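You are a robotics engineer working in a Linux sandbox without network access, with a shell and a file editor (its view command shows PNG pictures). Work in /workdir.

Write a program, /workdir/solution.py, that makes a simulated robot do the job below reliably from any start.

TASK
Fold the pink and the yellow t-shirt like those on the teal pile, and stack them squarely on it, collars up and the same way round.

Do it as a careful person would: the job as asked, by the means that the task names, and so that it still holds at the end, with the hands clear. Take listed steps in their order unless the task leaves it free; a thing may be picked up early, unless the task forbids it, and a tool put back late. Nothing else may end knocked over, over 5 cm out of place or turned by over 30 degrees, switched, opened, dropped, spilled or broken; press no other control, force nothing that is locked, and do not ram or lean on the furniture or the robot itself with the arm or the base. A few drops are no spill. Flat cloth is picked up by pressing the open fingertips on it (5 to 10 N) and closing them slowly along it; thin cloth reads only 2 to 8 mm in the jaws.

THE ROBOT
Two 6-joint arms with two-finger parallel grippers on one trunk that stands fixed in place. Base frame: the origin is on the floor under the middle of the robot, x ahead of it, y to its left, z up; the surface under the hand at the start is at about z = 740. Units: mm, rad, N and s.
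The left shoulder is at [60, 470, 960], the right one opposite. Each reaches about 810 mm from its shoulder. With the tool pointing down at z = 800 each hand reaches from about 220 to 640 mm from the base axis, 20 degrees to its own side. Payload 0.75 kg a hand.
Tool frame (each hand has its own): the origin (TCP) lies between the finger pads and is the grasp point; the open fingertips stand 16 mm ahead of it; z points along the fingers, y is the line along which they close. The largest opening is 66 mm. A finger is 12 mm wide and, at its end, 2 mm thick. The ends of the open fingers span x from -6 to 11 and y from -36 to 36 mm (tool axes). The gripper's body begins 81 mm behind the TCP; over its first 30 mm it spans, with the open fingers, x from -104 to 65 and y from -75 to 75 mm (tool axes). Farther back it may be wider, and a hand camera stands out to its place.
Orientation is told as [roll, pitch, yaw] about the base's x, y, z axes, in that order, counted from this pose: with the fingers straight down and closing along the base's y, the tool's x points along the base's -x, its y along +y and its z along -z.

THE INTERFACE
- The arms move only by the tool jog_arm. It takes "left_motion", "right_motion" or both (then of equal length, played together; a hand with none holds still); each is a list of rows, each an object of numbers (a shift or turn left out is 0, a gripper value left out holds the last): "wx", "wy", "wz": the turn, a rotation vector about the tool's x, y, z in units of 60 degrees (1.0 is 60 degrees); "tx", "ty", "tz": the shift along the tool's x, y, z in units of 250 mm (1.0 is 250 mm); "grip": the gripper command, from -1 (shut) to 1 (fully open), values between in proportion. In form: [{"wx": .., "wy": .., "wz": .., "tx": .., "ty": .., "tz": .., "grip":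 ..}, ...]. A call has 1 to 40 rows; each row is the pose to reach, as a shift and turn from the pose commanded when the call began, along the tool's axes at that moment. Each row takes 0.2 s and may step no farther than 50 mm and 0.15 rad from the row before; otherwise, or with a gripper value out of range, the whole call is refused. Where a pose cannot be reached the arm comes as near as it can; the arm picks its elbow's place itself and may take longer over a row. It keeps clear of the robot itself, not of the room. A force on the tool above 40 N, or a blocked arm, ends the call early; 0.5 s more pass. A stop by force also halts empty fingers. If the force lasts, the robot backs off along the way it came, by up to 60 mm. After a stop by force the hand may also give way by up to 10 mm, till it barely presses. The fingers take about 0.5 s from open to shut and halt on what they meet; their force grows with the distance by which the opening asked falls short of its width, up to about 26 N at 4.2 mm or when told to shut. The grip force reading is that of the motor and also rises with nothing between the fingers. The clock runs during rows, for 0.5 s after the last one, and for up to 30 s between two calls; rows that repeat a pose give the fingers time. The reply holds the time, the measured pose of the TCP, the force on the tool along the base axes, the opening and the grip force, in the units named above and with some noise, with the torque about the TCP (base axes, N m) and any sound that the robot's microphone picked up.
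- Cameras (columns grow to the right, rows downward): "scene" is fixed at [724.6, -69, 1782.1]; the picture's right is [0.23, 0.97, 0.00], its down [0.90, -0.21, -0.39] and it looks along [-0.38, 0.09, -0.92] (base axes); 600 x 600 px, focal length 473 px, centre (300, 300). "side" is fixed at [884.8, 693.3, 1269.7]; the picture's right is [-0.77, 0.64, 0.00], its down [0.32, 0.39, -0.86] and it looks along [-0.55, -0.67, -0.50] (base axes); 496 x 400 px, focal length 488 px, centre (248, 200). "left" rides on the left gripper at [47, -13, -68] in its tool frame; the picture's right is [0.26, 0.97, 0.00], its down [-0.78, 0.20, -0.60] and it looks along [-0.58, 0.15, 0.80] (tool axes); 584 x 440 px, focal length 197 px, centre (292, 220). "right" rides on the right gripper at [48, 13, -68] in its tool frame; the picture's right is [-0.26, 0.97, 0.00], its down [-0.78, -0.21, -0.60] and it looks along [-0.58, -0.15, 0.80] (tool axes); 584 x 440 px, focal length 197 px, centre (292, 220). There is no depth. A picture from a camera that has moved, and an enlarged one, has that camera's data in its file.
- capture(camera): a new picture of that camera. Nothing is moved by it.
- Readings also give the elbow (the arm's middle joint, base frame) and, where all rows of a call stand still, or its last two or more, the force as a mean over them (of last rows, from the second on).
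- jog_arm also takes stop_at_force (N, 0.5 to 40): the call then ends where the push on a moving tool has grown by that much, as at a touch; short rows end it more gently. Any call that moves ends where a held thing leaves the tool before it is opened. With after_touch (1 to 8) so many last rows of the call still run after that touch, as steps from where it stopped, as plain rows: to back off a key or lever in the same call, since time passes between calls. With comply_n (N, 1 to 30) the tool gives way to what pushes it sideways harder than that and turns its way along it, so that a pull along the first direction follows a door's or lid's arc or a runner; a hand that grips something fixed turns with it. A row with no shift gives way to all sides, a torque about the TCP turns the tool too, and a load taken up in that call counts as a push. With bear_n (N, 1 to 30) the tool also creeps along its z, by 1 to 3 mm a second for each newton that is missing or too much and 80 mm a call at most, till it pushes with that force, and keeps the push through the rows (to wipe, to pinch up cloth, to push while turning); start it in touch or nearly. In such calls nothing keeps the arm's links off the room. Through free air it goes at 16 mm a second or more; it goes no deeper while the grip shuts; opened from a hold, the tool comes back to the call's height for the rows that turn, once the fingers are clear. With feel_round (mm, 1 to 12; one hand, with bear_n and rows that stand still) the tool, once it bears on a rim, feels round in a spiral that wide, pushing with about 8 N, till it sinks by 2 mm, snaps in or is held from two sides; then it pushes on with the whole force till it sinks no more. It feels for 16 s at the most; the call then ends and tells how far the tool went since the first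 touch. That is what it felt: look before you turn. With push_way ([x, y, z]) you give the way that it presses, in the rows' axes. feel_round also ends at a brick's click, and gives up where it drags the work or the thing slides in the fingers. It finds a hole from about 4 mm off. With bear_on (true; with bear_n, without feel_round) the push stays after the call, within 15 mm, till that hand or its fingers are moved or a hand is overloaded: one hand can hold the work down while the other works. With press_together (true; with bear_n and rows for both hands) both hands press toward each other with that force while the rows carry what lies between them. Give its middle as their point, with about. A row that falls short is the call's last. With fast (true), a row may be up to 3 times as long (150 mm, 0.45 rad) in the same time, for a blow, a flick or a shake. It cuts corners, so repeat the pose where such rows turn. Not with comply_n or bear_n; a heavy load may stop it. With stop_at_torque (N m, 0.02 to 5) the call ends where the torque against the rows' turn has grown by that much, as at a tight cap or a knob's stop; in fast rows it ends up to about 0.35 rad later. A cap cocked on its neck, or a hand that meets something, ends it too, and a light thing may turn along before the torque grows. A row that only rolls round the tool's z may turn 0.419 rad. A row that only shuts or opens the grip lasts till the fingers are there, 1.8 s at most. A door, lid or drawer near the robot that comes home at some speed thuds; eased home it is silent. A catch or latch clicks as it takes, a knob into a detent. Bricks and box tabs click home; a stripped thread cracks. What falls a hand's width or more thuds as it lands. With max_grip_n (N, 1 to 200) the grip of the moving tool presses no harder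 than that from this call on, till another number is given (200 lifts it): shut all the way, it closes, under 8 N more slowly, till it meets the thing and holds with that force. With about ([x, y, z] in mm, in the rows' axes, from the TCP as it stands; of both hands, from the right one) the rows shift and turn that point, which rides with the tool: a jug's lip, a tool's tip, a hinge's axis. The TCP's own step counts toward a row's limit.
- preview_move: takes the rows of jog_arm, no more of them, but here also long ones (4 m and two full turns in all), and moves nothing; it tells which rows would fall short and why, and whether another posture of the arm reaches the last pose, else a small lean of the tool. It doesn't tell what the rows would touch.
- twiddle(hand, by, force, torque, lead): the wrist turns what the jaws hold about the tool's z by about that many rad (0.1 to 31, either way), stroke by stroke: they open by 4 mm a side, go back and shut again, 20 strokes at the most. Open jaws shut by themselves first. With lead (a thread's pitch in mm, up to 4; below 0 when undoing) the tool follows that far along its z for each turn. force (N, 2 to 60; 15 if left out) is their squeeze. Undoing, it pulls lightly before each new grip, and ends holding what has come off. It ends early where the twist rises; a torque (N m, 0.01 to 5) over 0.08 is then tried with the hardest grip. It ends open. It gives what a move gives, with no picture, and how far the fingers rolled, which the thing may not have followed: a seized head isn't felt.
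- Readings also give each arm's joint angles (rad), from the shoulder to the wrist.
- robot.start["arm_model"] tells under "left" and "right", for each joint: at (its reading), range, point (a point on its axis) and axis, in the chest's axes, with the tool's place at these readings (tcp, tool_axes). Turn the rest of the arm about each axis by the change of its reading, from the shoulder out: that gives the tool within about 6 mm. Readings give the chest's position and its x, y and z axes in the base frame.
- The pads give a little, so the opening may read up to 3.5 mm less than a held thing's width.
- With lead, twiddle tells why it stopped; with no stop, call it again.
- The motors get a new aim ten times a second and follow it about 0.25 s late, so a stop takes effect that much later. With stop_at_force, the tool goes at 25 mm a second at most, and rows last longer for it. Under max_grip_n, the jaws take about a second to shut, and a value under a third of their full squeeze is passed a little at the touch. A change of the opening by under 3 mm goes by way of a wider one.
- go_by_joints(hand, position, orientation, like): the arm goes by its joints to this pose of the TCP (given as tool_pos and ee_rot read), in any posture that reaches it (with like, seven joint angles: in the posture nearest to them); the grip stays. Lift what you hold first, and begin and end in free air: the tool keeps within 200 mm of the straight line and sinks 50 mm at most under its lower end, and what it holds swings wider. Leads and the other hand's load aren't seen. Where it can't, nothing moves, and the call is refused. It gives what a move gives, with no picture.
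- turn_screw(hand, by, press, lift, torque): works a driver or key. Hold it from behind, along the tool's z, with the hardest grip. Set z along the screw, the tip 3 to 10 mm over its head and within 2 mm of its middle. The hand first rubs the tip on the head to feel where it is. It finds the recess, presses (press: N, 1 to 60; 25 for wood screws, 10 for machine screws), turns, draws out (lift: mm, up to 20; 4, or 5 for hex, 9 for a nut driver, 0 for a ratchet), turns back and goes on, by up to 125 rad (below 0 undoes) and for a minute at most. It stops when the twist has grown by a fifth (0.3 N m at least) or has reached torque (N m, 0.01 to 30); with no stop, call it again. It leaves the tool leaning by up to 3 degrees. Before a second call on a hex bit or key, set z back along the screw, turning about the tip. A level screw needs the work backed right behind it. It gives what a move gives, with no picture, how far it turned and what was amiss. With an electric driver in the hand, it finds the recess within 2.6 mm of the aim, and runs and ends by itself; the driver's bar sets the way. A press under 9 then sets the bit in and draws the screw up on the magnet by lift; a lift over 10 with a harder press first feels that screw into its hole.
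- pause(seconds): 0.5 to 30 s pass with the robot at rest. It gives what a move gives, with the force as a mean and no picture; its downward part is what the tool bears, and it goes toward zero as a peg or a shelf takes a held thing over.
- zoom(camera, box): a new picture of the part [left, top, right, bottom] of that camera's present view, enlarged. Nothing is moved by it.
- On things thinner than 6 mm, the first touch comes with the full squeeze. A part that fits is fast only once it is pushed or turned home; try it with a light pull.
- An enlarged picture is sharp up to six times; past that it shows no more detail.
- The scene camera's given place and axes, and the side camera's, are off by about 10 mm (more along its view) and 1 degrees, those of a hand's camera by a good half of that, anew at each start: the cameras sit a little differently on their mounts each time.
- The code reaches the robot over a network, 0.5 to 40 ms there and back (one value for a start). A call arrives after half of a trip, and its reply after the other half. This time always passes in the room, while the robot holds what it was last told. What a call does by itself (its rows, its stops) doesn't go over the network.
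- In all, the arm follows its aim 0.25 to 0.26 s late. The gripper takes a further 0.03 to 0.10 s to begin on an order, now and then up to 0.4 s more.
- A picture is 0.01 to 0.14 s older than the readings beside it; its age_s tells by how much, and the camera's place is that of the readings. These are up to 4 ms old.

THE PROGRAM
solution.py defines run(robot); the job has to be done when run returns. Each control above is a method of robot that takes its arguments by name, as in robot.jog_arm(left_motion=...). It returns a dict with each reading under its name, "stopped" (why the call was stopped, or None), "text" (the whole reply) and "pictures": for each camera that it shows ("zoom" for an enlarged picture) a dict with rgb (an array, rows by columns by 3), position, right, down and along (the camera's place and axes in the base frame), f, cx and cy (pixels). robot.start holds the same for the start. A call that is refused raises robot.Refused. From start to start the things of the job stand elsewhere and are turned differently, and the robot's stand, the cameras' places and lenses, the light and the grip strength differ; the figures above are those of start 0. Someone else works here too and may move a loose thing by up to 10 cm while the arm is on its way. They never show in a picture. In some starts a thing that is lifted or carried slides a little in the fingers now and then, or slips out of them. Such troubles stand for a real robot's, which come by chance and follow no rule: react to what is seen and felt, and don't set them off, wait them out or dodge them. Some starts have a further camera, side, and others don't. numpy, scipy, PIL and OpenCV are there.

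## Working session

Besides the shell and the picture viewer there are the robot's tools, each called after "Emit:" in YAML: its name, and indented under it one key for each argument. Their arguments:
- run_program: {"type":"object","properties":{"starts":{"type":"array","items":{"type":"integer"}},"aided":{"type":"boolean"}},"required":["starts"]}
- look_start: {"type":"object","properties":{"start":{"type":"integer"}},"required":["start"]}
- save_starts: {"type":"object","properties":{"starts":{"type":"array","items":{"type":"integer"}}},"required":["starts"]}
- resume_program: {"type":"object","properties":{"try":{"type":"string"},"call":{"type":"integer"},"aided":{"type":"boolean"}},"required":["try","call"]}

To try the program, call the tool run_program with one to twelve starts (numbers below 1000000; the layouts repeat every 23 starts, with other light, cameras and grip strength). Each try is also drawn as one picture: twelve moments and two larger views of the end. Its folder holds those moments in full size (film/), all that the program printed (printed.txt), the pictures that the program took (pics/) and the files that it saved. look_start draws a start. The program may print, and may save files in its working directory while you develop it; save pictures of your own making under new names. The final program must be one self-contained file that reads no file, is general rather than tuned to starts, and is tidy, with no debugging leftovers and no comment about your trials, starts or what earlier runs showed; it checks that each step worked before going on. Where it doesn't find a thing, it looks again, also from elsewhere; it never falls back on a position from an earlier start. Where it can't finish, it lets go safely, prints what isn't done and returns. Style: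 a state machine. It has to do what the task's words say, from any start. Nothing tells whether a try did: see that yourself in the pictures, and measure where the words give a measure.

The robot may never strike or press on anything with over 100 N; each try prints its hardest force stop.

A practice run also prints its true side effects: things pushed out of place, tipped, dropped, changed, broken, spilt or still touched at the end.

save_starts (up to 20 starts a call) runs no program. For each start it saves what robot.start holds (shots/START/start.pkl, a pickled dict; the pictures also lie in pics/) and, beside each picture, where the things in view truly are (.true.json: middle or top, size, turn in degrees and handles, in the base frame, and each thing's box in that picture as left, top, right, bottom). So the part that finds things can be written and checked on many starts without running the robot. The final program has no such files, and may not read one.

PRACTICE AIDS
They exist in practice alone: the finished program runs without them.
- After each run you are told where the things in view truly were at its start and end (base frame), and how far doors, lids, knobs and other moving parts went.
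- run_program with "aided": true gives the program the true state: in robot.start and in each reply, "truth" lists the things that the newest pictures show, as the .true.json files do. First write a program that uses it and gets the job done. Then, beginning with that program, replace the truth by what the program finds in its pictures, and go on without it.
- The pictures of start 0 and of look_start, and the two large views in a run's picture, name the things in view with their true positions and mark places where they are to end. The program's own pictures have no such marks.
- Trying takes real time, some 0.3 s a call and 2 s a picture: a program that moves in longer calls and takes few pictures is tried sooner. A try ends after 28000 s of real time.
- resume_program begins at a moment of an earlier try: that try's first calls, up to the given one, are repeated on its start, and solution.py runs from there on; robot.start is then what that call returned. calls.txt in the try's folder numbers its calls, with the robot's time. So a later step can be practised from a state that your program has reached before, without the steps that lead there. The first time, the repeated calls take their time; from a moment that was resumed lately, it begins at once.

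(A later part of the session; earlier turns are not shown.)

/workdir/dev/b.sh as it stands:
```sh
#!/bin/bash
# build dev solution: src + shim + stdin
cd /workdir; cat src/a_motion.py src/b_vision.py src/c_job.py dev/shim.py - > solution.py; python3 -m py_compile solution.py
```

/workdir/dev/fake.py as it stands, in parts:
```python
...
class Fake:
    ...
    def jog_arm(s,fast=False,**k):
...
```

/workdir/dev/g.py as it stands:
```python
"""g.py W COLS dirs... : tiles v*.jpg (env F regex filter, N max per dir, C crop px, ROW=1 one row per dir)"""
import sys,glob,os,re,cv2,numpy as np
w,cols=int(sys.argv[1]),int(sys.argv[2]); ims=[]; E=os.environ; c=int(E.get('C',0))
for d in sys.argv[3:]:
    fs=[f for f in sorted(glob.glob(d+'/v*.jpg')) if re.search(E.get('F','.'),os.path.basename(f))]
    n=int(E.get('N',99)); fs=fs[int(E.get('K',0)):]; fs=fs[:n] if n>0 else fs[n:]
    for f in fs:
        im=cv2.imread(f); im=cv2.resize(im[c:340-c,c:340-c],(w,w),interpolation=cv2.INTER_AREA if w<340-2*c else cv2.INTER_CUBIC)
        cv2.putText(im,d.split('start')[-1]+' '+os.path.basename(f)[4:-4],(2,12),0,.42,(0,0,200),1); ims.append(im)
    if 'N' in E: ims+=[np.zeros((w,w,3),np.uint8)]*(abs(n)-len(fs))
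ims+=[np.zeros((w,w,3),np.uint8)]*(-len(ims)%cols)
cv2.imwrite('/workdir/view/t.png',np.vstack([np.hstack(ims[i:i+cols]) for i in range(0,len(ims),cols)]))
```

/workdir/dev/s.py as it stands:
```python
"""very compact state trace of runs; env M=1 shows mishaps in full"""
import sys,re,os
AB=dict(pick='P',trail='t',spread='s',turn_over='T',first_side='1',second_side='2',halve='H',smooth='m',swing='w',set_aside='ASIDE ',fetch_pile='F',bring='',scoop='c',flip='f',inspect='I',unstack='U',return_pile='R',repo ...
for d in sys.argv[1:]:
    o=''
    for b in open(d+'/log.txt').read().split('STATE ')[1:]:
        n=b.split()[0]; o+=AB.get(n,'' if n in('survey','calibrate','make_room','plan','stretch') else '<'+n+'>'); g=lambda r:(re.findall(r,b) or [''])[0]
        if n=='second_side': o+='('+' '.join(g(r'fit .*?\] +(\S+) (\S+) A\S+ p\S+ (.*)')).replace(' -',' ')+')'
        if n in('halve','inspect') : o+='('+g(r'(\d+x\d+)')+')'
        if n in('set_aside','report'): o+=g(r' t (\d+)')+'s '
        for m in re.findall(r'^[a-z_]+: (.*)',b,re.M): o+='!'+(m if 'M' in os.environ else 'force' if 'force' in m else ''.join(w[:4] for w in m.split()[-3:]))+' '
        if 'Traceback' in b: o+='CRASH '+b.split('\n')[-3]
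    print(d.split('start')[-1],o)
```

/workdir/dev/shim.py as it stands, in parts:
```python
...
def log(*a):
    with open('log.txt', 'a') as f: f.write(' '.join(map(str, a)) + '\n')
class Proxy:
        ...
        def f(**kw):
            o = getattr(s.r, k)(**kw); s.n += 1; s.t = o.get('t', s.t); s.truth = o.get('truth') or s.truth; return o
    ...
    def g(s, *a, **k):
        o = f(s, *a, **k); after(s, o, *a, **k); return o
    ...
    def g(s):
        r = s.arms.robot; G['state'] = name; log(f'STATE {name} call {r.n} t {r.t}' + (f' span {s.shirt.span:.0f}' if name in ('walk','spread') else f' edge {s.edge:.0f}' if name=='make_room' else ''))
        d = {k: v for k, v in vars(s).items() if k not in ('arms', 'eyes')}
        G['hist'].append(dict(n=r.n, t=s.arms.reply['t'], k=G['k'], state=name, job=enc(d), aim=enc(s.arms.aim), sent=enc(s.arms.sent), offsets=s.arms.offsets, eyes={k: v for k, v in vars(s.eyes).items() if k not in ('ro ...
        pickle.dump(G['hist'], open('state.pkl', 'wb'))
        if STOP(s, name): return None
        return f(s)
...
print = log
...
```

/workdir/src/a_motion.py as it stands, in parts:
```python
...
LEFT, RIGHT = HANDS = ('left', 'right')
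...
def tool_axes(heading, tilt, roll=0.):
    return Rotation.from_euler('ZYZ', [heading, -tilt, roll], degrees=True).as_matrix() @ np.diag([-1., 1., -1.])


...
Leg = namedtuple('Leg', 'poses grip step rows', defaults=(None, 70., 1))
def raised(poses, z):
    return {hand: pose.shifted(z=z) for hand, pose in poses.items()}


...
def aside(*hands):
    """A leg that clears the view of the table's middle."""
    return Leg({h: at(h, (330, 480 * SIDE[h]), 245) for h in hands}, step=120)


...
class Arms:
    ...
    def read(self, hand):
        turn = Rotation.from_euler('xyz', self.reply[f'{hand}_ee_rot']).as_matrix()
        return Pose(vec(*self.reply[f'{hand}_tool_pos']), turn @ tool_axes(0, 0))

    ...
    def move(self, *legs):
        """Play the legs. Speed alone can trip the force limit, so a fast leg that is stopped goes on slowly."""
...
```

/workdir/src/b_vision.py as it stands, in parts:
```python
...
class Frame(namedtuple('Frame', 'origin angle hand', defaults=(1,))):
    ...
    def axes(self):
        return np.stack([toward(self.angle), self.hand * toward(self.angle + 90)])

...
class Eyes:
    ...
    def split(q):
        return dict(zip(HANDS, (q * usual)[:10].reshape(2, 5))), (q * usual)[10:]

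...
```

```bash
cd /workdir; rm -rf src_063; cp -r src src_063; sed -i "s/halve='H',/halve='H',square_up='q',/; s/print(d.split('start')\[-1\],o)/print(d.split('start')[-1],re.sub(r'(\\\\S+ )\\\\1+',r'\\\\1* ',o)[:420])/" dev/s.py; rm -f view/t.png; F='inspect|final' N=5 C=30 python3 dev/g.py 250 5 runs/063_start{128,129,131,136}
```

```text
(no output)
```

View /workdir/view/t.png

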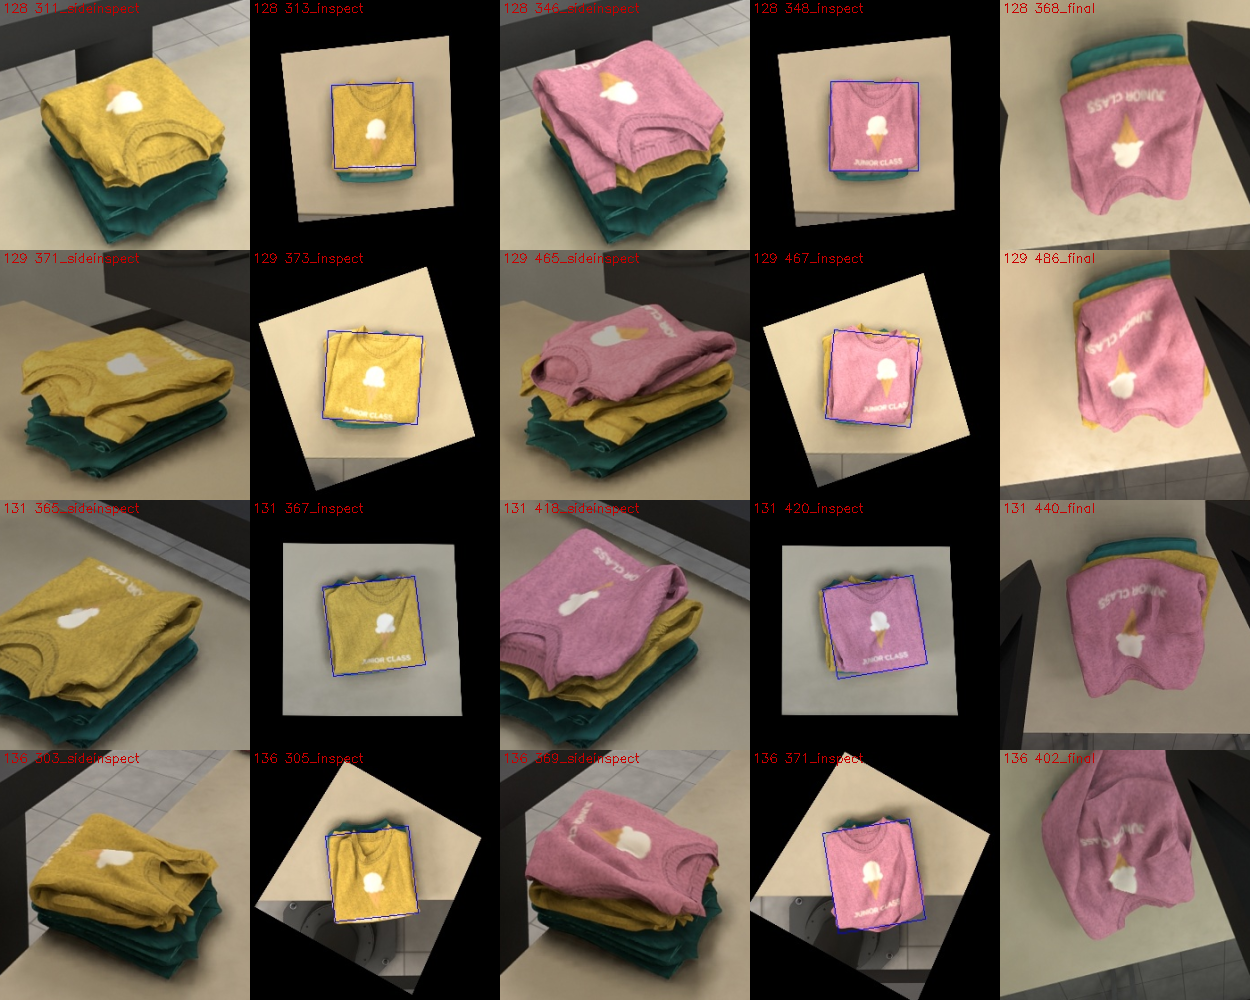

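```bash
cd /workdir; cat > dev/sc.py <<'E'
import sys,re
for d in sys.argv[1:]:
    for b in open(d+'/log.txt').read().split('STATE ')[1:]:
        if b.startswith('scoop'):
            o=d.split('start')[-1]+' '+b.split()[2]
            for h in 'lr':
                R=re.findall(h+r':\[(.*?)\] e\[(.*?)\] Fz(\S+) w(\S+)',b); f=lambda s:[int(float(v)) for v in s.split()]
                R=[r for r in R if f(r[0])[2]<60]; k=min(range(len(R)),key=lambda i:float(R[i][3])) if R else 0
                if k: o+=f' {h} w{R[k][3]} z{f(R[k][0])[2]} F{R[0][2]} in{f(R[0][0])[1]-f(R[k-1][0])[1]} z'+','.join(str(f(r[0])[2]) for r in R[0:k:2])
            print(o)
E
python3 dev/sc.py runs/063*; rm -f view/t.png; F='scoop|sideflip' N=8 C=70 python3 dev/g.py 200 8 runs/063_start{128,129,130,136}
```

```text
128 290 l w8.5 z27 F20 in51 z27,27,27,28 r w7.6 z27 F13 in-45 z28,28,28,28
128 326 l w7.2 z27 F23 in51 z27,27,29,28 r w7.2 z25 F15 in-46 z28,28,28,28
129 294 l w6.2 z27 F21 in26 z25,25,26,27,27,27,27,27,27 r w4.6 z34 F16 in-22 z26,26,26,27,26,26,26,27,26
129 318 l w7.7 z27 F23 in40 z25,26,27,27,27,27,27,27,28 r w4.6 z35 F20 in-35 z26,27,27,26,26,26,26,27,35
129 342 l w6.7 z27 F22 in50 z25,26,26,26,26,26,27 r w6.8 z25 F21 in-45 z26,27,26,27,26,26,27
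129 386 l w6.5 z27 F23 in28 z25,25,26,28,28,28,27,27,27 r w2.3 z34 F19 in-26 z26,27,27,26,27,27,26,27,26
129 410 l w7.8 z28 F28 in48 z25,26,28,28,28,28,27,27,27 r w3.2 z35 F19 in-43 z26,27,27,27,27,27,27,27,35
129 434 l w8.8 z26 F27 in48 z25,27,28,27,27,27,27,27,28 r w3.4 z35 F20 in-42 z26,27,26,26,26,26,26,26,36
130 394 l w3.8 z27 F20 in49 z26,26,27,26,28 r w4.7 z26 F16 in-45 z26,26,26,26,26
130 411 l w5.6 z27 F22 in51 z26,26,28,27 r w4.6 z24 F16 in-45 z26,26,26,26
130 426 l w4.1 z26 F21 in49 z26,26,27,27 r w4.7 z23 F13 in-44 z26,26,27,26
130 464 l w6.7 z28 F24 in53 z26,27,28,28 r w4.2 z24 F15 in-48 z26,26,26,26
130 479
131 316 l w7.1 z27 F29 in28 z26,27,27,27,28,28,28,28,28 r w1.9 z24 F23 in-17 z27,27,26,27,27,26,27,26,26
131 340 l w7.0 z26 F28 in48 z25,25,26,26,26 r w8.8 z24 F11 in-47 z27,27,27,27,27
131 380 l w5.0 z28 F30 in56 z26,27,27,29,28 r w7.7 z26 F13 in-50 z27,27,27,27,27
131 397 l w6.2 z26 F30 in51 z26,26,27,27 r w7.3 z25 F13 in-44 z27,27,27,27
134 287 l w7.8 z27 F20 in49 z26,27,28,28 r w8.8 z20 F8 in-47 z27,27,27,27
136 282 l w7.7 z27 F19 in53 z26,26,27,28 r w9.4 z24 F15 in-48 z27,27,27,27
136 318 l w7.4 z27 F21 in51 z26,27,28,28 r w4.0 z24 F14 in-47 z27,27,27,27
136 333 l w8.8 z29 F22 in53 z26,28,29,29 r w4.2 z24 F13 in-43 z27,27,27,27
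136 348 l w8.2 z28 F22 in50 z26,28,28,28,29 r w4.2 z25 F12 in-45 z27,27,27,27,27
144 284
144 291 l w9.6 z28 F31 in49 z27,27,28,29,29 r w8.7 z27 F14 in-47 z26,26,26,26,26
144 328 l w8.6 z27 F21 in57 z27,27,27,28,28,28 r w5.2 z25 F9 in-51 z27,27,27,27,26,27
144 346 l w8.4 z26 F28 in50 z27,27,28,28,27 r w8.1 z27 F11 in-51 z27,27,27,27,27
```

View /workdir/view/t.png

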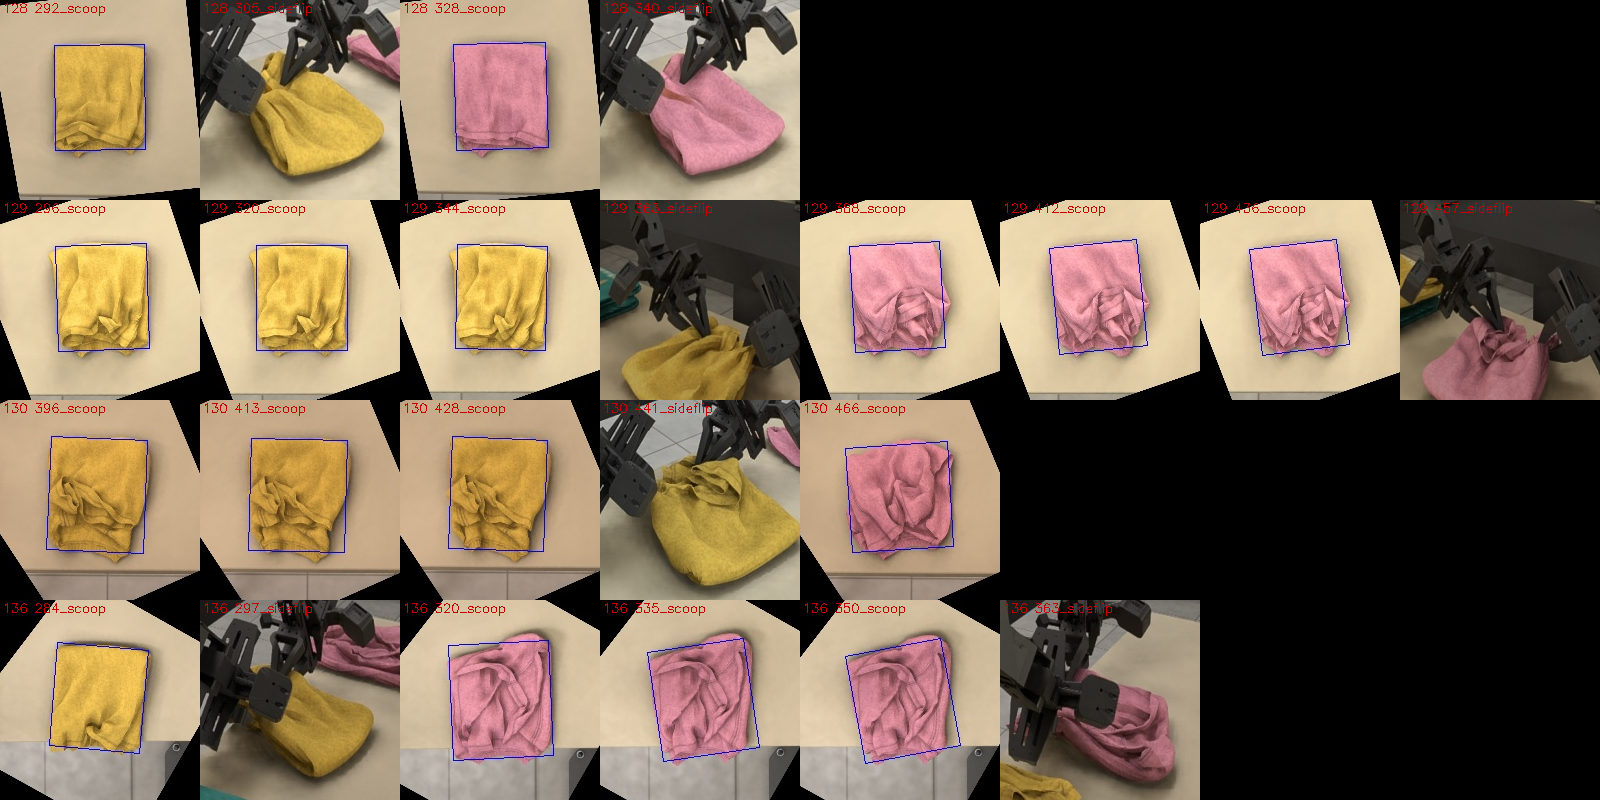

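```bash
cd /workdir; cat > dev/hv.py <<'E'
"""per fold: square_up, halve, smooth, swing pictures"""
import sys,glob,re,cv2,numpy as np
ims=[]
for d in sys.argv[1:]:
    fs=sorted(glob.glob(d+'/v*.jpg'),key=lambda f:int(re.search(r'/v(\d+)',f)[1])); L=open(d+'/log.txt').read()
    W=[re.findall(r' w(\S+) r:.* w(\S+)',b) for b in L.split('STATE ') if b.startswith('halve') and 'pinch' in b]
    for n,i in enumerate(i for i,f in enumerate(fs) if 'smooth' in f and 'halve' in fs[i-1]):
        for j in (-3,-2,0,1):
            im=cv2.imread(fs[i+j]); im=im[100:240,50:290] if j<0 else im[100:240,100:240]
            if j==-3: cv2.putText(im,d.split('start')[-1]+' '+' '.join('/'.join(w) for w in W[n][1:3]),(2,12),0,.42,(0,0,200),1)
            ims.append(im)
rows=[np.hstack(ims[i:i+4]) for i in range(0,len(ims),4)]; rows+=[0*rows[0]]*(len(rows)%2)
cv2.imwrite('/workdir/view/t.png',np.vstack([np.hstack(rows[i:i+2]) for i in range(0,len(rows),2)]))
E
rm view/t.png; python3 dev/hv.py runs/063*
```

```text
(no output)
```

View /workdir/view/t.png

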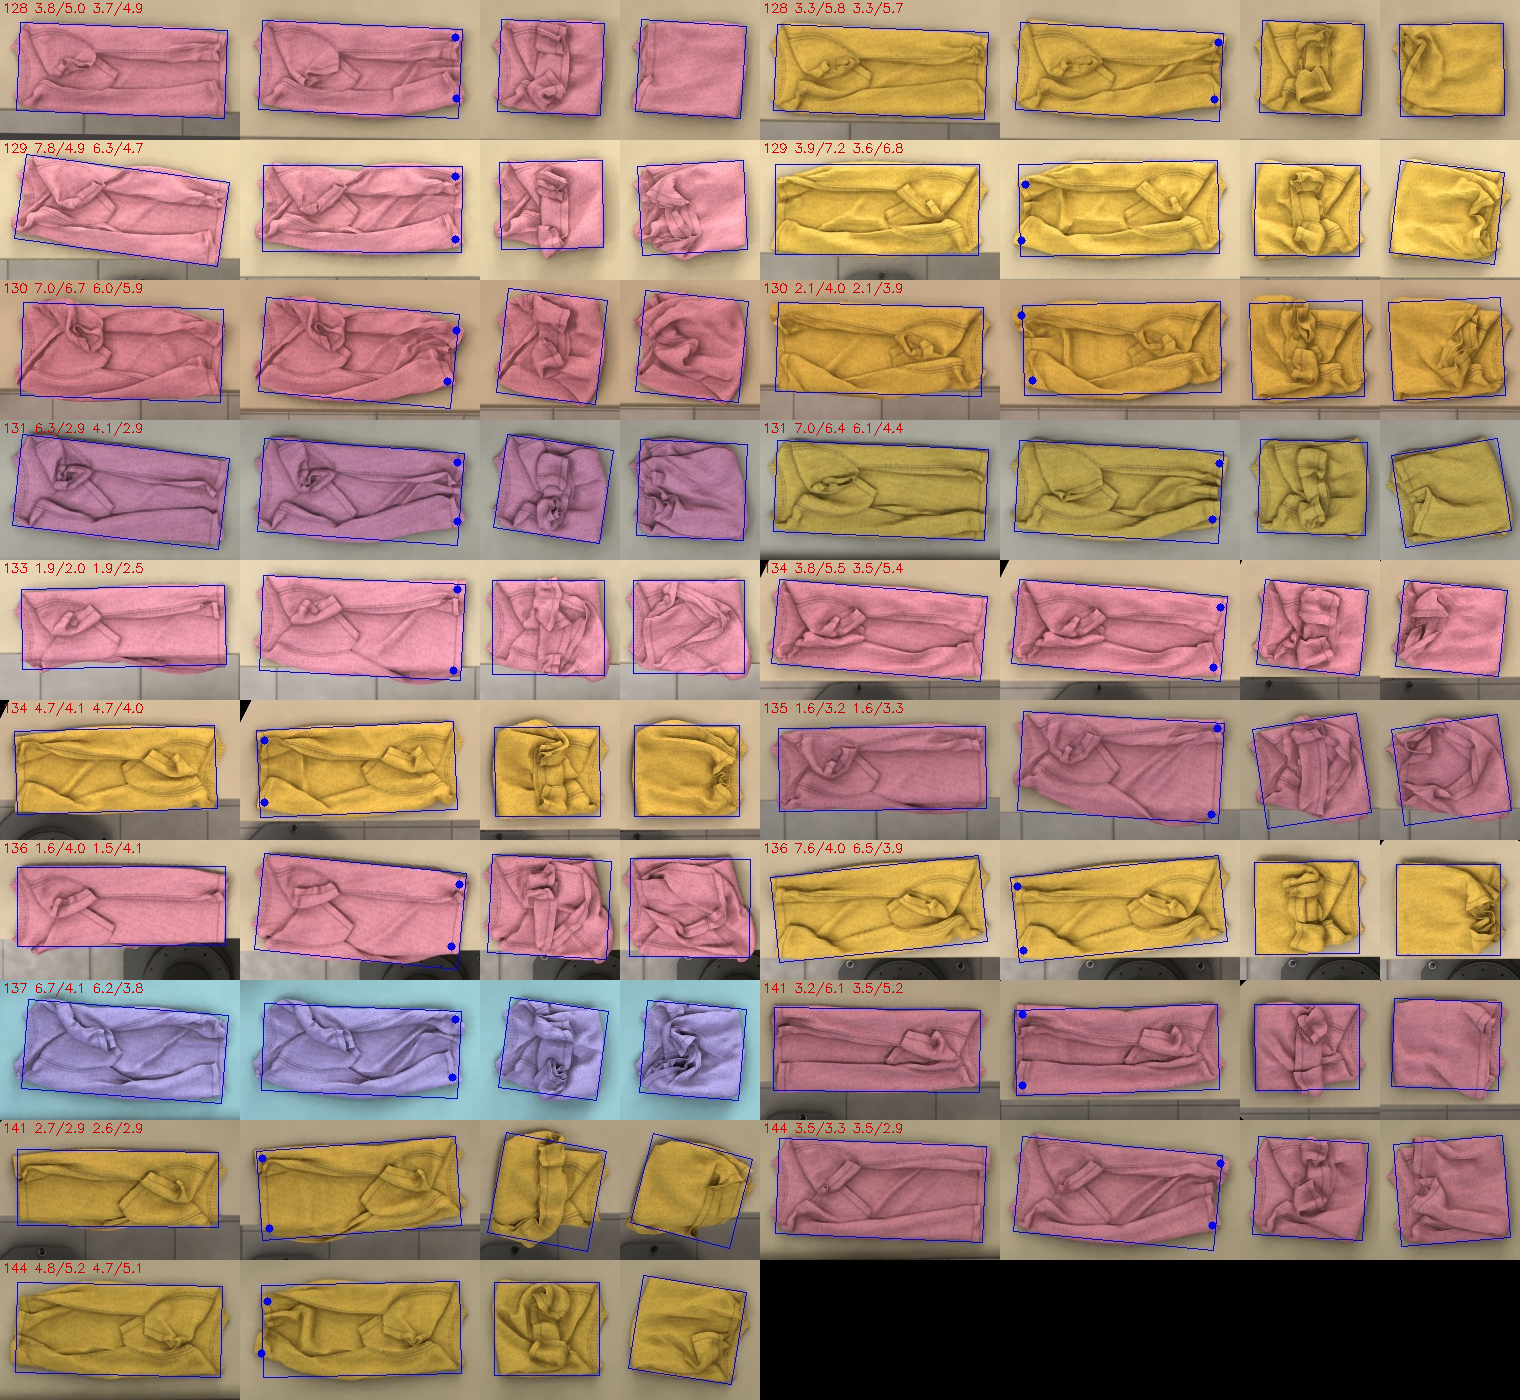

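```bash
cd /workdir; rm -f view/t.png; F='first|second|square' N=6 C=30 python3 dev/g.py 210 6 runs/063_start{136,133,135,141}; cp view/t.png view/u.png; F='spread|turn' N=16 python3 dev/g.py 190 8 runs/063_start{133,135,142}; for s in 133 135 136 141; do grep -A7 "STATE first_side" runs/063_start$s/log.txt | grep -v STATE | sed -n '2,4p' | sed -E 's/\. +/ /g; s/\[ +/[/g; s/\.\]/]/g' | cut -c1-110; done; grep -h "beyond" runs/063*/log.txt | sort -u
```

```text
  mv#247 t327.2 l:[427 241 12] e[5 -2 6] Fz3 w2.6 r:[368 -109 16] e[3 4 10] Fz4 w2.7  
  fit [485 72] 64 87/92 A94 p0.00 -62 -111 -79
  mv#250 t329.8 l:[426 239 12] e[3 -4 6] Fz3 w2.6 r:[434 -136 15] e[-6 8 3] Fz3 w2.7  
  mv#113 t133.4 l:[470 269 10] e[5 -1 4] Fz1 w2.4 r:[410 -85 14] e[2 5 8] Fz4 w1.8  
  fit [518 95] 64 85/91 A95 p0.00 -53 -98 -82
  mv#116 t135.9 l:[469 269 9] e[4 -2 3] Fz1 w2.4 r:[472 -110 15] e[-9 9 3] Fz3 w1.9  
  mv#100 t118.0 l:[401 219 11] e[3 -3 5] Fz4 w2.6 r:[345 -133 14] e[4 3 8] Fz4 w3.3  
  fit [468 50] -96 100/96 A109 p0.00 -93 -107 -99
  mv#103 t120.5 l:[401 219 10] e[3 -3 4] Fz4 w2.6 r:[421 -139 15] e[-4 3 3] Fz3 w3.3  
  mv#141 t186.5 l:[411 86 -1] e[5 2 -7] Fz-6 w2.0 r:[467 -265 10] e[4 -1 4] Fz3 w2.5  
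  fit [528 -101] 95 94/95 A104 p0.00 -75 -106 -64
  mv#144 t189.1 l:[490 90 15] e[0 -3 3] Fz3 w2.0 r:[466 -265 9] e[3 -1 3] Fz2 w2.5  
trail: the cloth at [590.  74.] is beyond the right hand
turn_over: the cloth at [ 776. -112.] is beyond the right hand
turn_over: the cloth at [ 778. -106.] is beyond the right hand
turn_over: the cloth at [702.  40.] is beyond the left hand
turn_over: the cloth at [722.  66.] is beyond the left hand
```

View /workdir/view/u.png

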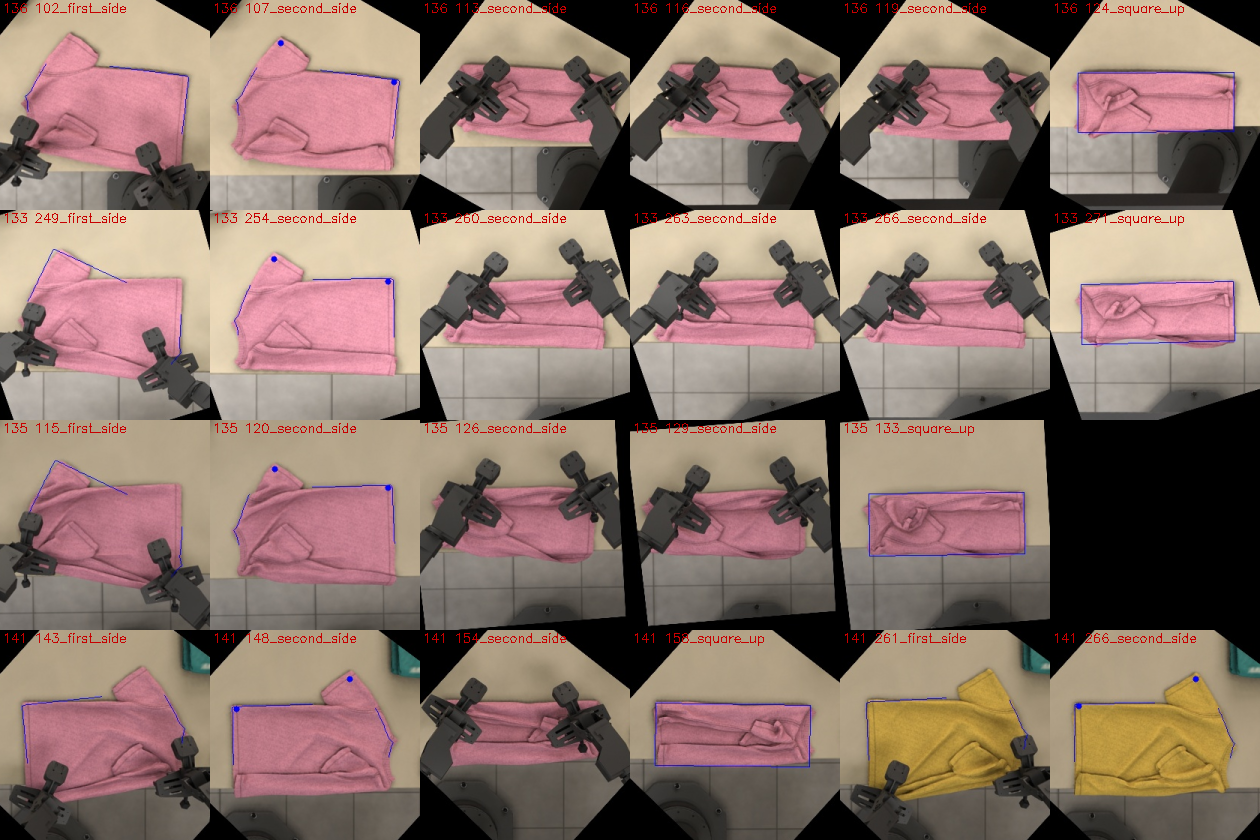

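View /workdir/view/t.png

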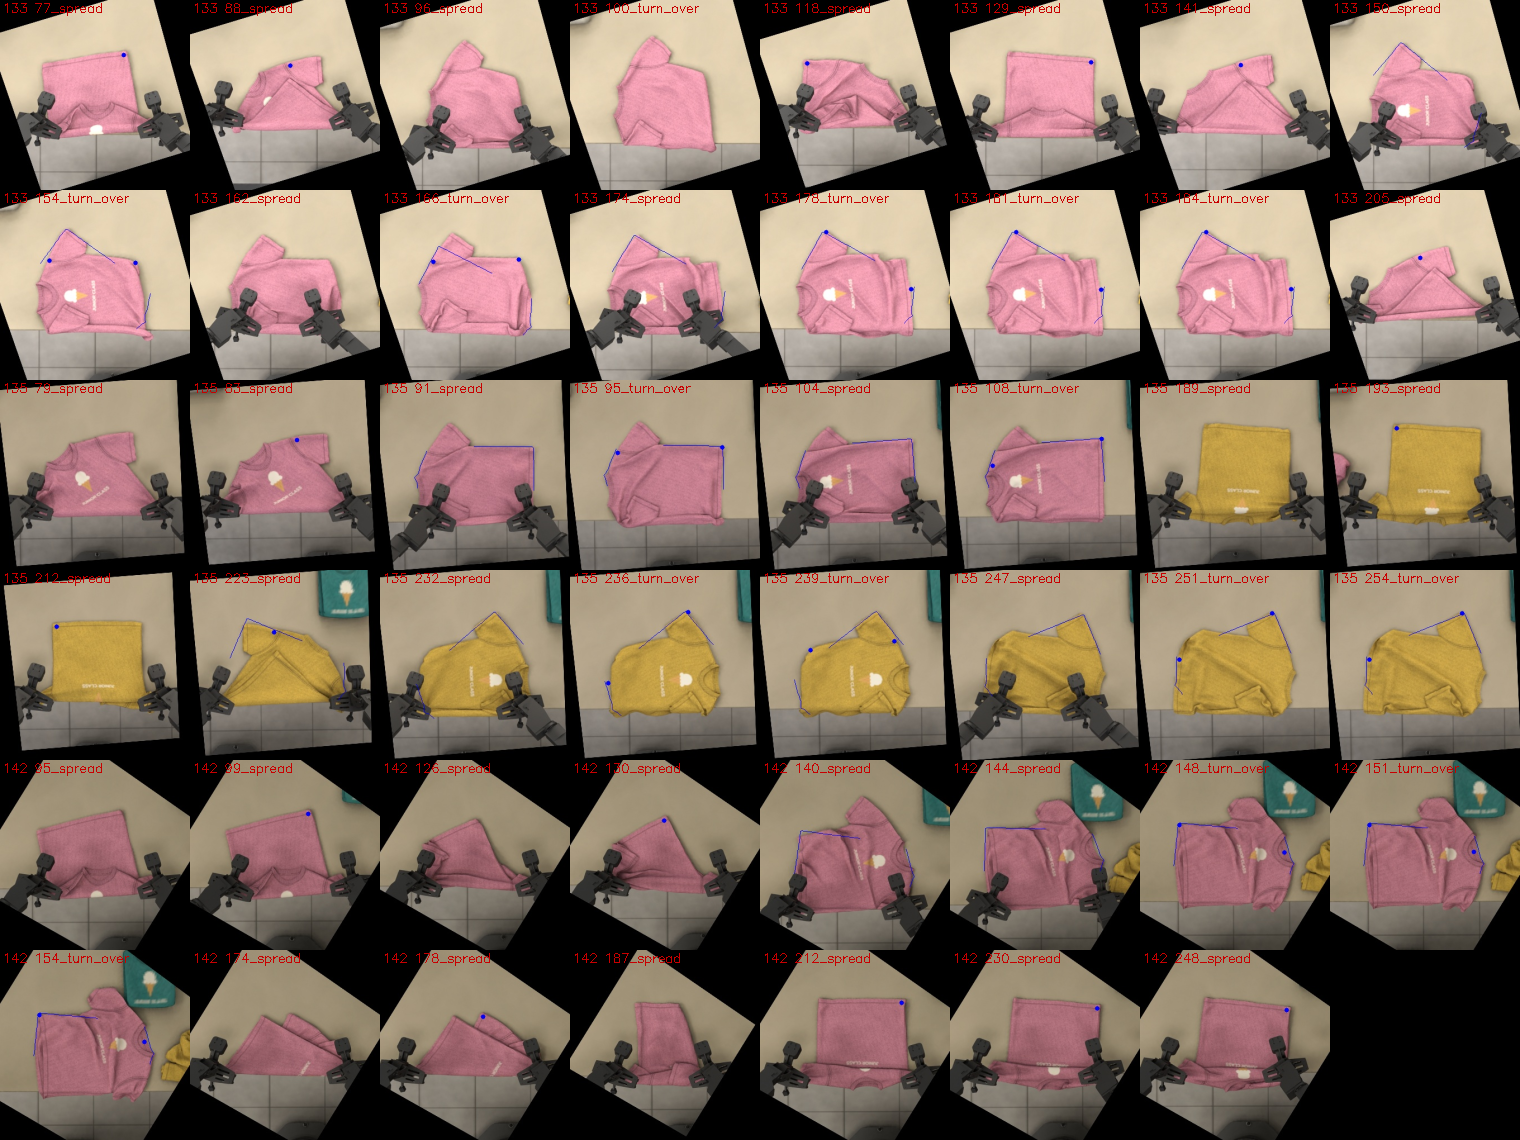

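```bash
cd /workdir; c() { sed -E 's/\. +/ /g; s/\[ +/[/g; s/\.\]/]/g; s/the force on the tool passed its limit at//; s/\(the readings are from after the stop\); the commanded pose is now the measured one.*\], \[\[/ [[/' | cut -c1-$1; }; echo 134; grep -m4 -B2 "approached as" runs/063_start134/log.txt | c 430; echo 142; grep -m3 -B1 "approached as" runs/063_start142/log.txt | c 430; echo 141;  grep -m1 -B1 "approached as" runs/063_start141/log.txt | c 430; echo 137; grep -B1 -E "stopped in|approached as" runs/063_start137/log.txt | c 200 | head -24
```

```text
134
  mv#304 t361.8 l:[315 -116 249] e[0 2 -1] Fz1 w7.7 r:[307 -212 252] e[-0 5 2] Fz-5 w8.7  
  mv#305 t364.5 l:[498 -133 61] e[-4 -2 -0] Fz6 w7.7 r:[486 -226 60] e[-3 5 2] Fz4 w8.6  
  mv#306 t373.6 l:[497 -131 108] e[0 0 0] Fz5 w0.3 r:[486 -226 59] e[0 0 0] Fz4 w8.6  (['left hand out of reach, approached as far as the arm can: row 9 (row 9: joint 6 at its end (1 is at the shoulder); short by 5.0 mm and 0.0 rad)'], [[0.791, 1.079, 0.0, 0.838, 1.257, 0.586, 3.061], [0.099, 0.768, 0.0, 1.885, 1.649, 1.19, 2.096]])
flip: a move ended early: out of reach
  mv#307 t376.5 l:[498 -131 109] e[0 0 0] Fz3 w33.0 r:[490 -228 65] e[0 0 0] Fz-7 w8.6  (['left hand out of reach, approached as far as the arm can: row 4 (row 4: joint 6 at its end (1 is at the shoulder); short by 8.0 mm and 0.209 rad)'], [[0.791, 1.079, 0.0, 0.838, 1.267, 0.583, 3.051], [0.134, 0.677, 0.0, 1.99, 1.777, 1.051, 2.239]])
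put_down: a move ended early: out of reach
  mv#308 t377.8 l:[499 -126 101] e[0 0 0] Fz-8 w33.0 r:[493 -227 77] e[0 0 0] Fz-7 w8.6  (['left hand out of reach, approached as far as the arm can: row 4 (row 4: joint 6 at its end (1 is at the shoulder); short by 8.0 mm and 0.175 rad)'], [[0.791, 1.07, 0.0, 0.88, 1.306, 0.557, 3.056], [0.192, 0.564, 0.0, 2.08, 1.908, 0.88, 2.417]])
put_down: a move ended early: out of reach
  mv#309 t379.2 l:[499 -125 104] e[0 0 0] Fz-8 w33.0 r:[494 -229 90] e[0 0 0] Fz-6 w8.6  (['left hand out of reach, approached as far as the arm can: row 4 (row 4: joint 6 at its end (1 is at the shoulder); short by 10.0 mm and 0.227 rad)'], [[0.791, 1.058, 0.0, 0.902, 1.34, 0.546, 3.049], [0.262, 0.452, 0.0, 2.128, 1.983, 0.672, 2.644]])
142
  mv#71 t69.4 l:[573 413 43] e[3 -1 5] Fz2 w3.0 r:[550 62 30] e[-5 -9 -19] Fz4 w37.8  
  mv#72 t70.3 l:[573 413 43] e[3 -1 5] Fz2 w3.0 r:[558 71 6] e[0 0 0] Fz12 w37.8  (['right hand out of reach, approached as far as the arm can: row 2 (row 2: joint 2 at its end (1 is at the shoulder); short by 12.0 mm and 0.0 rad)'], [[0.014, 0.614, 0.0, 1.625, 0.408, 0.635, -1.065], [0.843, 1.216, 0.0, 0.745, -0.084, 0.354, 0.014]])
  mv#73 t71.9 l:[573 413 43] e[3 -1 5] Fz3 w3.0 r:[558 75 6] e[0 0 0] Fz8 w43.2  (['right hand out of reach, approached as far as the arm can: row 4 (row 4: joint 2 at its end (1 is at the shoulder); short by 11.0 mm and 0.0 rad)'], [[0.014, 0.616, 0.0, 1.623, 0.408, 0.635, -1.065], [0.845, 1.225, 0.0, 0.731, -0.059, 0.346, -0.003]])
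  mv#74 t73.3 l:[573 413 43] e[3 -1 5] Fz2 w3.0 r:[558 75 7] e[0 0 0] Fz6 w48.1  (['right hand out of reach, approached as far as the arm can: row 4 (row 4: joint 2 at its end (1 is at the shoulder); short by 4.0 mm and 0.0 rad)'], [[0.014, 0.616, 0.0, 1.623, 0.408, 0.635, -1.065], [0.845, 1.223, 0.0, 0.742, -0.058, 0.323, 0.003]])
141
STATE spread call 86 t 97.8 span 420
  mv#87 t99.7 l:[407 84 456] e[0 0 0] Fz-10 w2.3 r:[402 -305 447] e[0 0 0] Fz-12 w3.0  (['right hand out of reach, approached as far as the arm can: row 6 (row 6: joint 5 at its end (1 is at the shoulder); short by 5.0 mm and 0.0 rad)'], [[0.841, 0.417, 0.0, 0.527, 0.005, 1.724, 0.01], [0.454, 0.244, 0.0, 0.742, -0.028, 2.18, 0.002]])
137
STATE stretch call 184 t 222.0
  mv#185 t223.9 l:[372 -5 180] e[0 0 0] Fz-2 w0.0 r:[423 -336 217] e[0 0 0] Fz1 w5.7 stopped in row 7 (left hand): the held thing left the tool; the commanded pose is now the measured one (['stopped i
stretch: a move ended early: stopped in row 7 (left hand): the held thing left the tool; the commanded pose is now the measured one
--
STATE spread call 231 t 314.4 span 301
  mv#232 t318.1 l:[752 133 396] e[0 0 0] Fz-4 w0.0 r:[750 -131 387] e[0 0 0] Fz-3 w2.0 stopped in row 14 (left hand): the held thing left the tool; the commanded pose is now the measured one (['stoppe
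spread: a move ended early: stopped in row 14 (left hand): the held thing left the tool; the commanded pose is now the measured one
--
  mv#250 t350.9 l:[311 240 11] e[11 -6 -1] Fz4 w0.9 r:[552 56 55] e[16 3 7] Fz4 w36.0  
  mv#251 t351.8 l:[311 240 11] e[11 -6 -1] Fz3 w0.9 r:[545 50 9] e[0 0 0] Fz6 w36.0  (['right hand out of reach, approached as far as the arm can: row 2 (row 2: joint 2 at its end (1 is at the shoulde
--
  mv#255 t358.1 l:[488 191 359] e[-4 -12 -8] Fz2 w0.9 r:[483 -191 356] e[-9 12 -10] Fz2 w2.1  
  mv#256 t359.4 l:[496 223 362] e[0 0 0] Fz2 w0.1 r:[491 -221 357] e[0 0 0] Fz1 w2.1 stopped in row 3 (left hand): the held thing left the tool; the commanded pose is now the measured one (['stopped i
stretch: a move ended early: stopped in row 3 (left hand): the held thing left the tool; the commanded pose is now the measured one
```

```bash
cd /workdir; cat > dev/drift.py <<'E'
import sys,re,numpy as np
for d in sys.argv[1:]:
  for h,s in ('l',1),('r',-1):
    o=[];cur=[]
    for l in open(d+'/log.txt'):
        m=re.search(h+r':\[(.*?)\] e\[(.*?)\]',l)
        if not m: continue
        p,e=(np.array(g.split(),float) for g in m.groups())
        if 'stopped in' in l or 'approached' in l: o+=([str(np.mean(cur,0).round().astype(int))] if cur else [])+['R' if 'approached' in l else 'F' if 'force' in l else 'L']; cur=[]
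        elif np.abs(p-e-[330,480*s,245]).max()<12: cur.append(e)
    print(d[-3:],h,''.join(o),np.mean(cur,0).round() if cur else '')
E
python3 dev/drift.py runs/063_start{137,142,141,129,144} runs/059_start{123,124,127}; tail -3 runs/063_start141/calls.txt; grep -rh -m1 "preview" runs/00*/log.txt runs/01*/log.txt 2>/dev/null | head -3 | cut -c1-600
```

```text
137 l [-2 -1 -6]L[-1  0 -6]L[  8  -1 -12]RL [ 0. -2. -4.]
137 r [-2  2 -3]L[-4  5 -3]LRL [-0.  2. -5.]
142 l [ 1 -3  0]RRRF[-1  1 -1]RRRRF [ 0. -3. -5.]
142 r [-2 -4 -5]RRR[-1 -2 -4]F[ 0 -2 -4]RRRR[ -2  -2 -10]F [-2.  4.  2.]
141 l [-1 -2 -2]R [ 7. -1. -2.]
141 r [ 0  0 -4]R [ 2. -0. -2.]
129 l [-2 -2 -5]FFF[-6  4 -4]F [-0. -0. -3.]
129 r [-4  2 -7]FFF[-6  3 -5]F [-3. -0. -8.]
144 l [-3 -2 -2]F[-5 -3 -6]F[-3  0 -6]FF[ 0 -4 -2]L [-4. -1. -3.]
144 r [-4 -2 -4]F[-3 -1 -4]F[-2  3 -7]FF[-1  3 -6]L [-2.  4. -4.]
123 l [-3  2 -1]F[ 1 -1 -2]F[0 7 0]L [ 2. -3. -5.]
123 r [-7 -2 -5]F[-7  0 -2]F[-1 -4 -1]L [ 6.  4. -4.]
124 l [-2  0 -4]F [-4. -0. -1.]
124 r [-3 -1 -6]F [-1.  1.  3.]
127 l [-2 -1 -4]F[ 0  0 -6]F[ 2 -2 -3]F[ 4  2 -6]L [ 3. 11.  6.]
127 r [-1  0 -2]F[-2 -2 -2]F[ 4  0 -1]F[-1  0  0]L [  3. -11.  -1.]
306 416.4 s jog_arm
307 416.4 s capture
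308 416.5 s zoom
```

```bash
cd /workdir; dev/b.sh <<'E'
def SETUP(job):
    a=job.arms; r=a.robot
    a.move(aside(*HANDS)); a.move(Leg(raised(a.aim,80)),aside(*HANDS))
    o=r.preview_move(right_motion=[{'tx':0.}]); log({k:v for k,v in o.items() if k!='pictures'})
    o=r.preview_move(right_motion=[{'tx':-3.}]); log(o['text'])
    true=a.sent[RIGHT]
    r.jog_arm(right_motion=[{'tz':-.06,'ty':.05}])
    a.move(Leg(raised(a.aim,80)),aside(*HANDS))
    o=r.go_by_joints(hand=RIGHT,position=true.tcp.tolist(),orientation=Rotation.from_matrix(true.axes@tool_axes(0,0).T).as_euler('xyz').tolist(),like=a.reply['right_joint angles']); log(o['text'][:900])
    a.move(Leg(raised(a.aim,80)),aside(*HANDS))
    for i in range(3): o=r.go_by_joints(hand=RIGHT,position=true.tcp.tolist(),orientation=Rotation.from_matrix(true.axes@tool_axes(0,0).T).as_euler('xyz').tolist(),like=a.reply['right_joint angles'])
    a.move(Leg(raised(a.aim,80)),aside(*HANDS))
    log(r.start['arm_model']['right'])
    return 'report'
E
```

```text
(no output)
```

Emit:
run_program:
  starts: [1]
  aided: true

```text
start 1: the program ran to its end; ended at 10 s after 12 calls; force stops 0; side effects: none; picture: runs/064_start1/film.png
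truly, at the start (base frame, mm): pink t-shirt middle [484.0, 434.0, 766.0], its own corners (two of the hem, then the upper outer ends) [[498.0, 422.0, 741.0], [487.0, 488.0, 741.0], [480.0, 529.0, 745.0], [519.0, 342.0, 741.0]], the middle of its top edge [525.0, 542.0, 741.0], 24% lying open; yellow t-shirt middle [427.0, -356.0, 766.0], its own corners (two of the hem, then the upper outer ends) [[413.0, -344.0, 741.0], [424.0, -410.0, 741.0], [431.0, -451.0, 745.0], [392.0, -264.0, 741.0]], the middle of its top edge [386.0, -464.0, 741.0], 24% lying open
truly, at the end (base frame, mm): pink t-shirt middle [484.0, 434.0, 766.0], its own corners (two of the hem, then the upper outer ends) [[498.0, 422.0, 741.0], [487.0, 488.0, 741.0], [480.0, 529.0, 745.0], [519.0, 342.0, 741.0]], the middle of its top edge [525.0, 542.0, 741.0], 24% lying open; yellow t-shirt middle [427.0, -356.0, 766.0], its own corners (two of the hem, then the upper outer ends) [[413.0, -344.0, 741.0], [424.0, -410.0, 741.0], [431.0, -451.0, 745.0], [392.0, -264.0, 741.0]], the middle of its top edge [386.0, -464.0, 741.0], 24% lying open
```

```bash
cd /workdir; grep -v "^left_\|^right_\|^chest" runs/064_start1/log.txt | cut -c1-900
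```

```text
  mv#1 t1.7 l:[332. 478. 246.] e[ 2. -2.  1.] Fz2 w65.8 r:[ 327. -478.  243.] e[-3.  2. -2.] Fz2 w65.9  
  mv#2 t2.9 l:[332. 481. 251.] e[2. 1. 6.] Fz3 w65.8 r:[ 330. -479.  247.] e[-0.  1.  2.] Fz2 w65.9  
{'stopped': None, 'text': 'every row is in reach', 'every row is in reach': '', 'truth': [{'name': 'pink t-shirt', 'centre': [484.0, 434.0, 766.0], 'corners': [[397.0, 384.0, 771.0], [544.0, 313.0, 747.0], [555.0, 524.0, 748.0], [393.0, 508.0, 745.0]], 'top_z': 813.0, 'own_corners': [[498.0, 422.0, 741.0], [487.0, 488.0, 741.0], [480.0, 529.0, 745.0], [519.0, 342.0, 741.0]], 'lies_open': 0.24, 'neck': [525.0, 542.0, 741.0]}, {'name': 'yellow t-shirt', 'centre': [427.0, -356.0, 766.0], 'corners': [[356.0, -446.0, 748.0], [518.0, -430.0, 745.0], [514.0, -306.0, 771.0], [367.0, -235.0, 747.0]], 'top_z': 813.0, 'own_corners': [[413.0, -344.0, 741.0], [424.0, -410.0, 741.0], [431.0, -451.0, 745.0], [392.0, -264.0, 741.0]], 'lies_open': 0.24, 'neck': [386.0, -464.0, 741.0]}]}
right hand would fall short: row 1 (row 1: the arm is stretched; short by 467.0 mm and 0.0 rad; no clear posture reaches the last pose from here)
  mv#6 t4.8 l:[333. 481. 251.] e[3. 1. 6.] Fz3 w65.8 r:[ 329. -468.  260.] e[-1. 12. 16.] Fz3 w65.9  
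t: 5.5
  mv#8 t6.7 l:[332. 481. 251.] e[2. 1. 6.] Fz4 w65.8 r:[ 329. -478.  244.] e[-1.  2. -1.] Fz3 w65.9  
  mv#12 t9.9 l:[331. 480. 252.] e[ 1. -0.  7.] Fz3 w65.8 r:[ 327. -479.  248.] e[-3.  1.  2.] Fz3 w65.9  
{'at': [1.00252, 0.78261, 0.0, 0.55938, 0.00122, 1.82352, 0.99431], 'range': [[-3.05433, 3.05433], [-1.81514, 1.22173], [0.0, 0.0], [0.03491, 3.10669], [-3.05433, 3.05433], [-1.8326, 2.19911], [-3.05433, 3.05433]], 'point': [[60.0, -470.0, -48.1], [60.0, -470.0, 0.0], [60.0, -470.0, 0.0], [196.6, -256.1, 170.7], [301.4, -92.0, 216.1], [353.8, -9.9, 238.8], [352.4, -11.9, 134.1]], 'axis': [[0.0, 0.0, 1.0], [-0.8428, 0.5382, 0.0], [0.0, 0.0, 0.0], [-0.8428, 0.5382, 0.0], [0.5242, 0.8208, 0.2269], [-0.843, 0.538, 0.0013], [-0.0139, -0.0195, -0.9997]], 'slides': [False, False, False, False, False, False, False], 'tcp': [351.1, -13.8, 39.1], 'tool_axes': [[-0.9999, -0.0076, 0.0133], [-0.0078, 0.9998, -0.0194], [-0.0131, -0.0195, -0.9997]]}
STATE report call 12 t 9.9
not done: the pink shirt is not folded and stacked
not done: the yellow shirt is not folded and stacked
END 9.9
```

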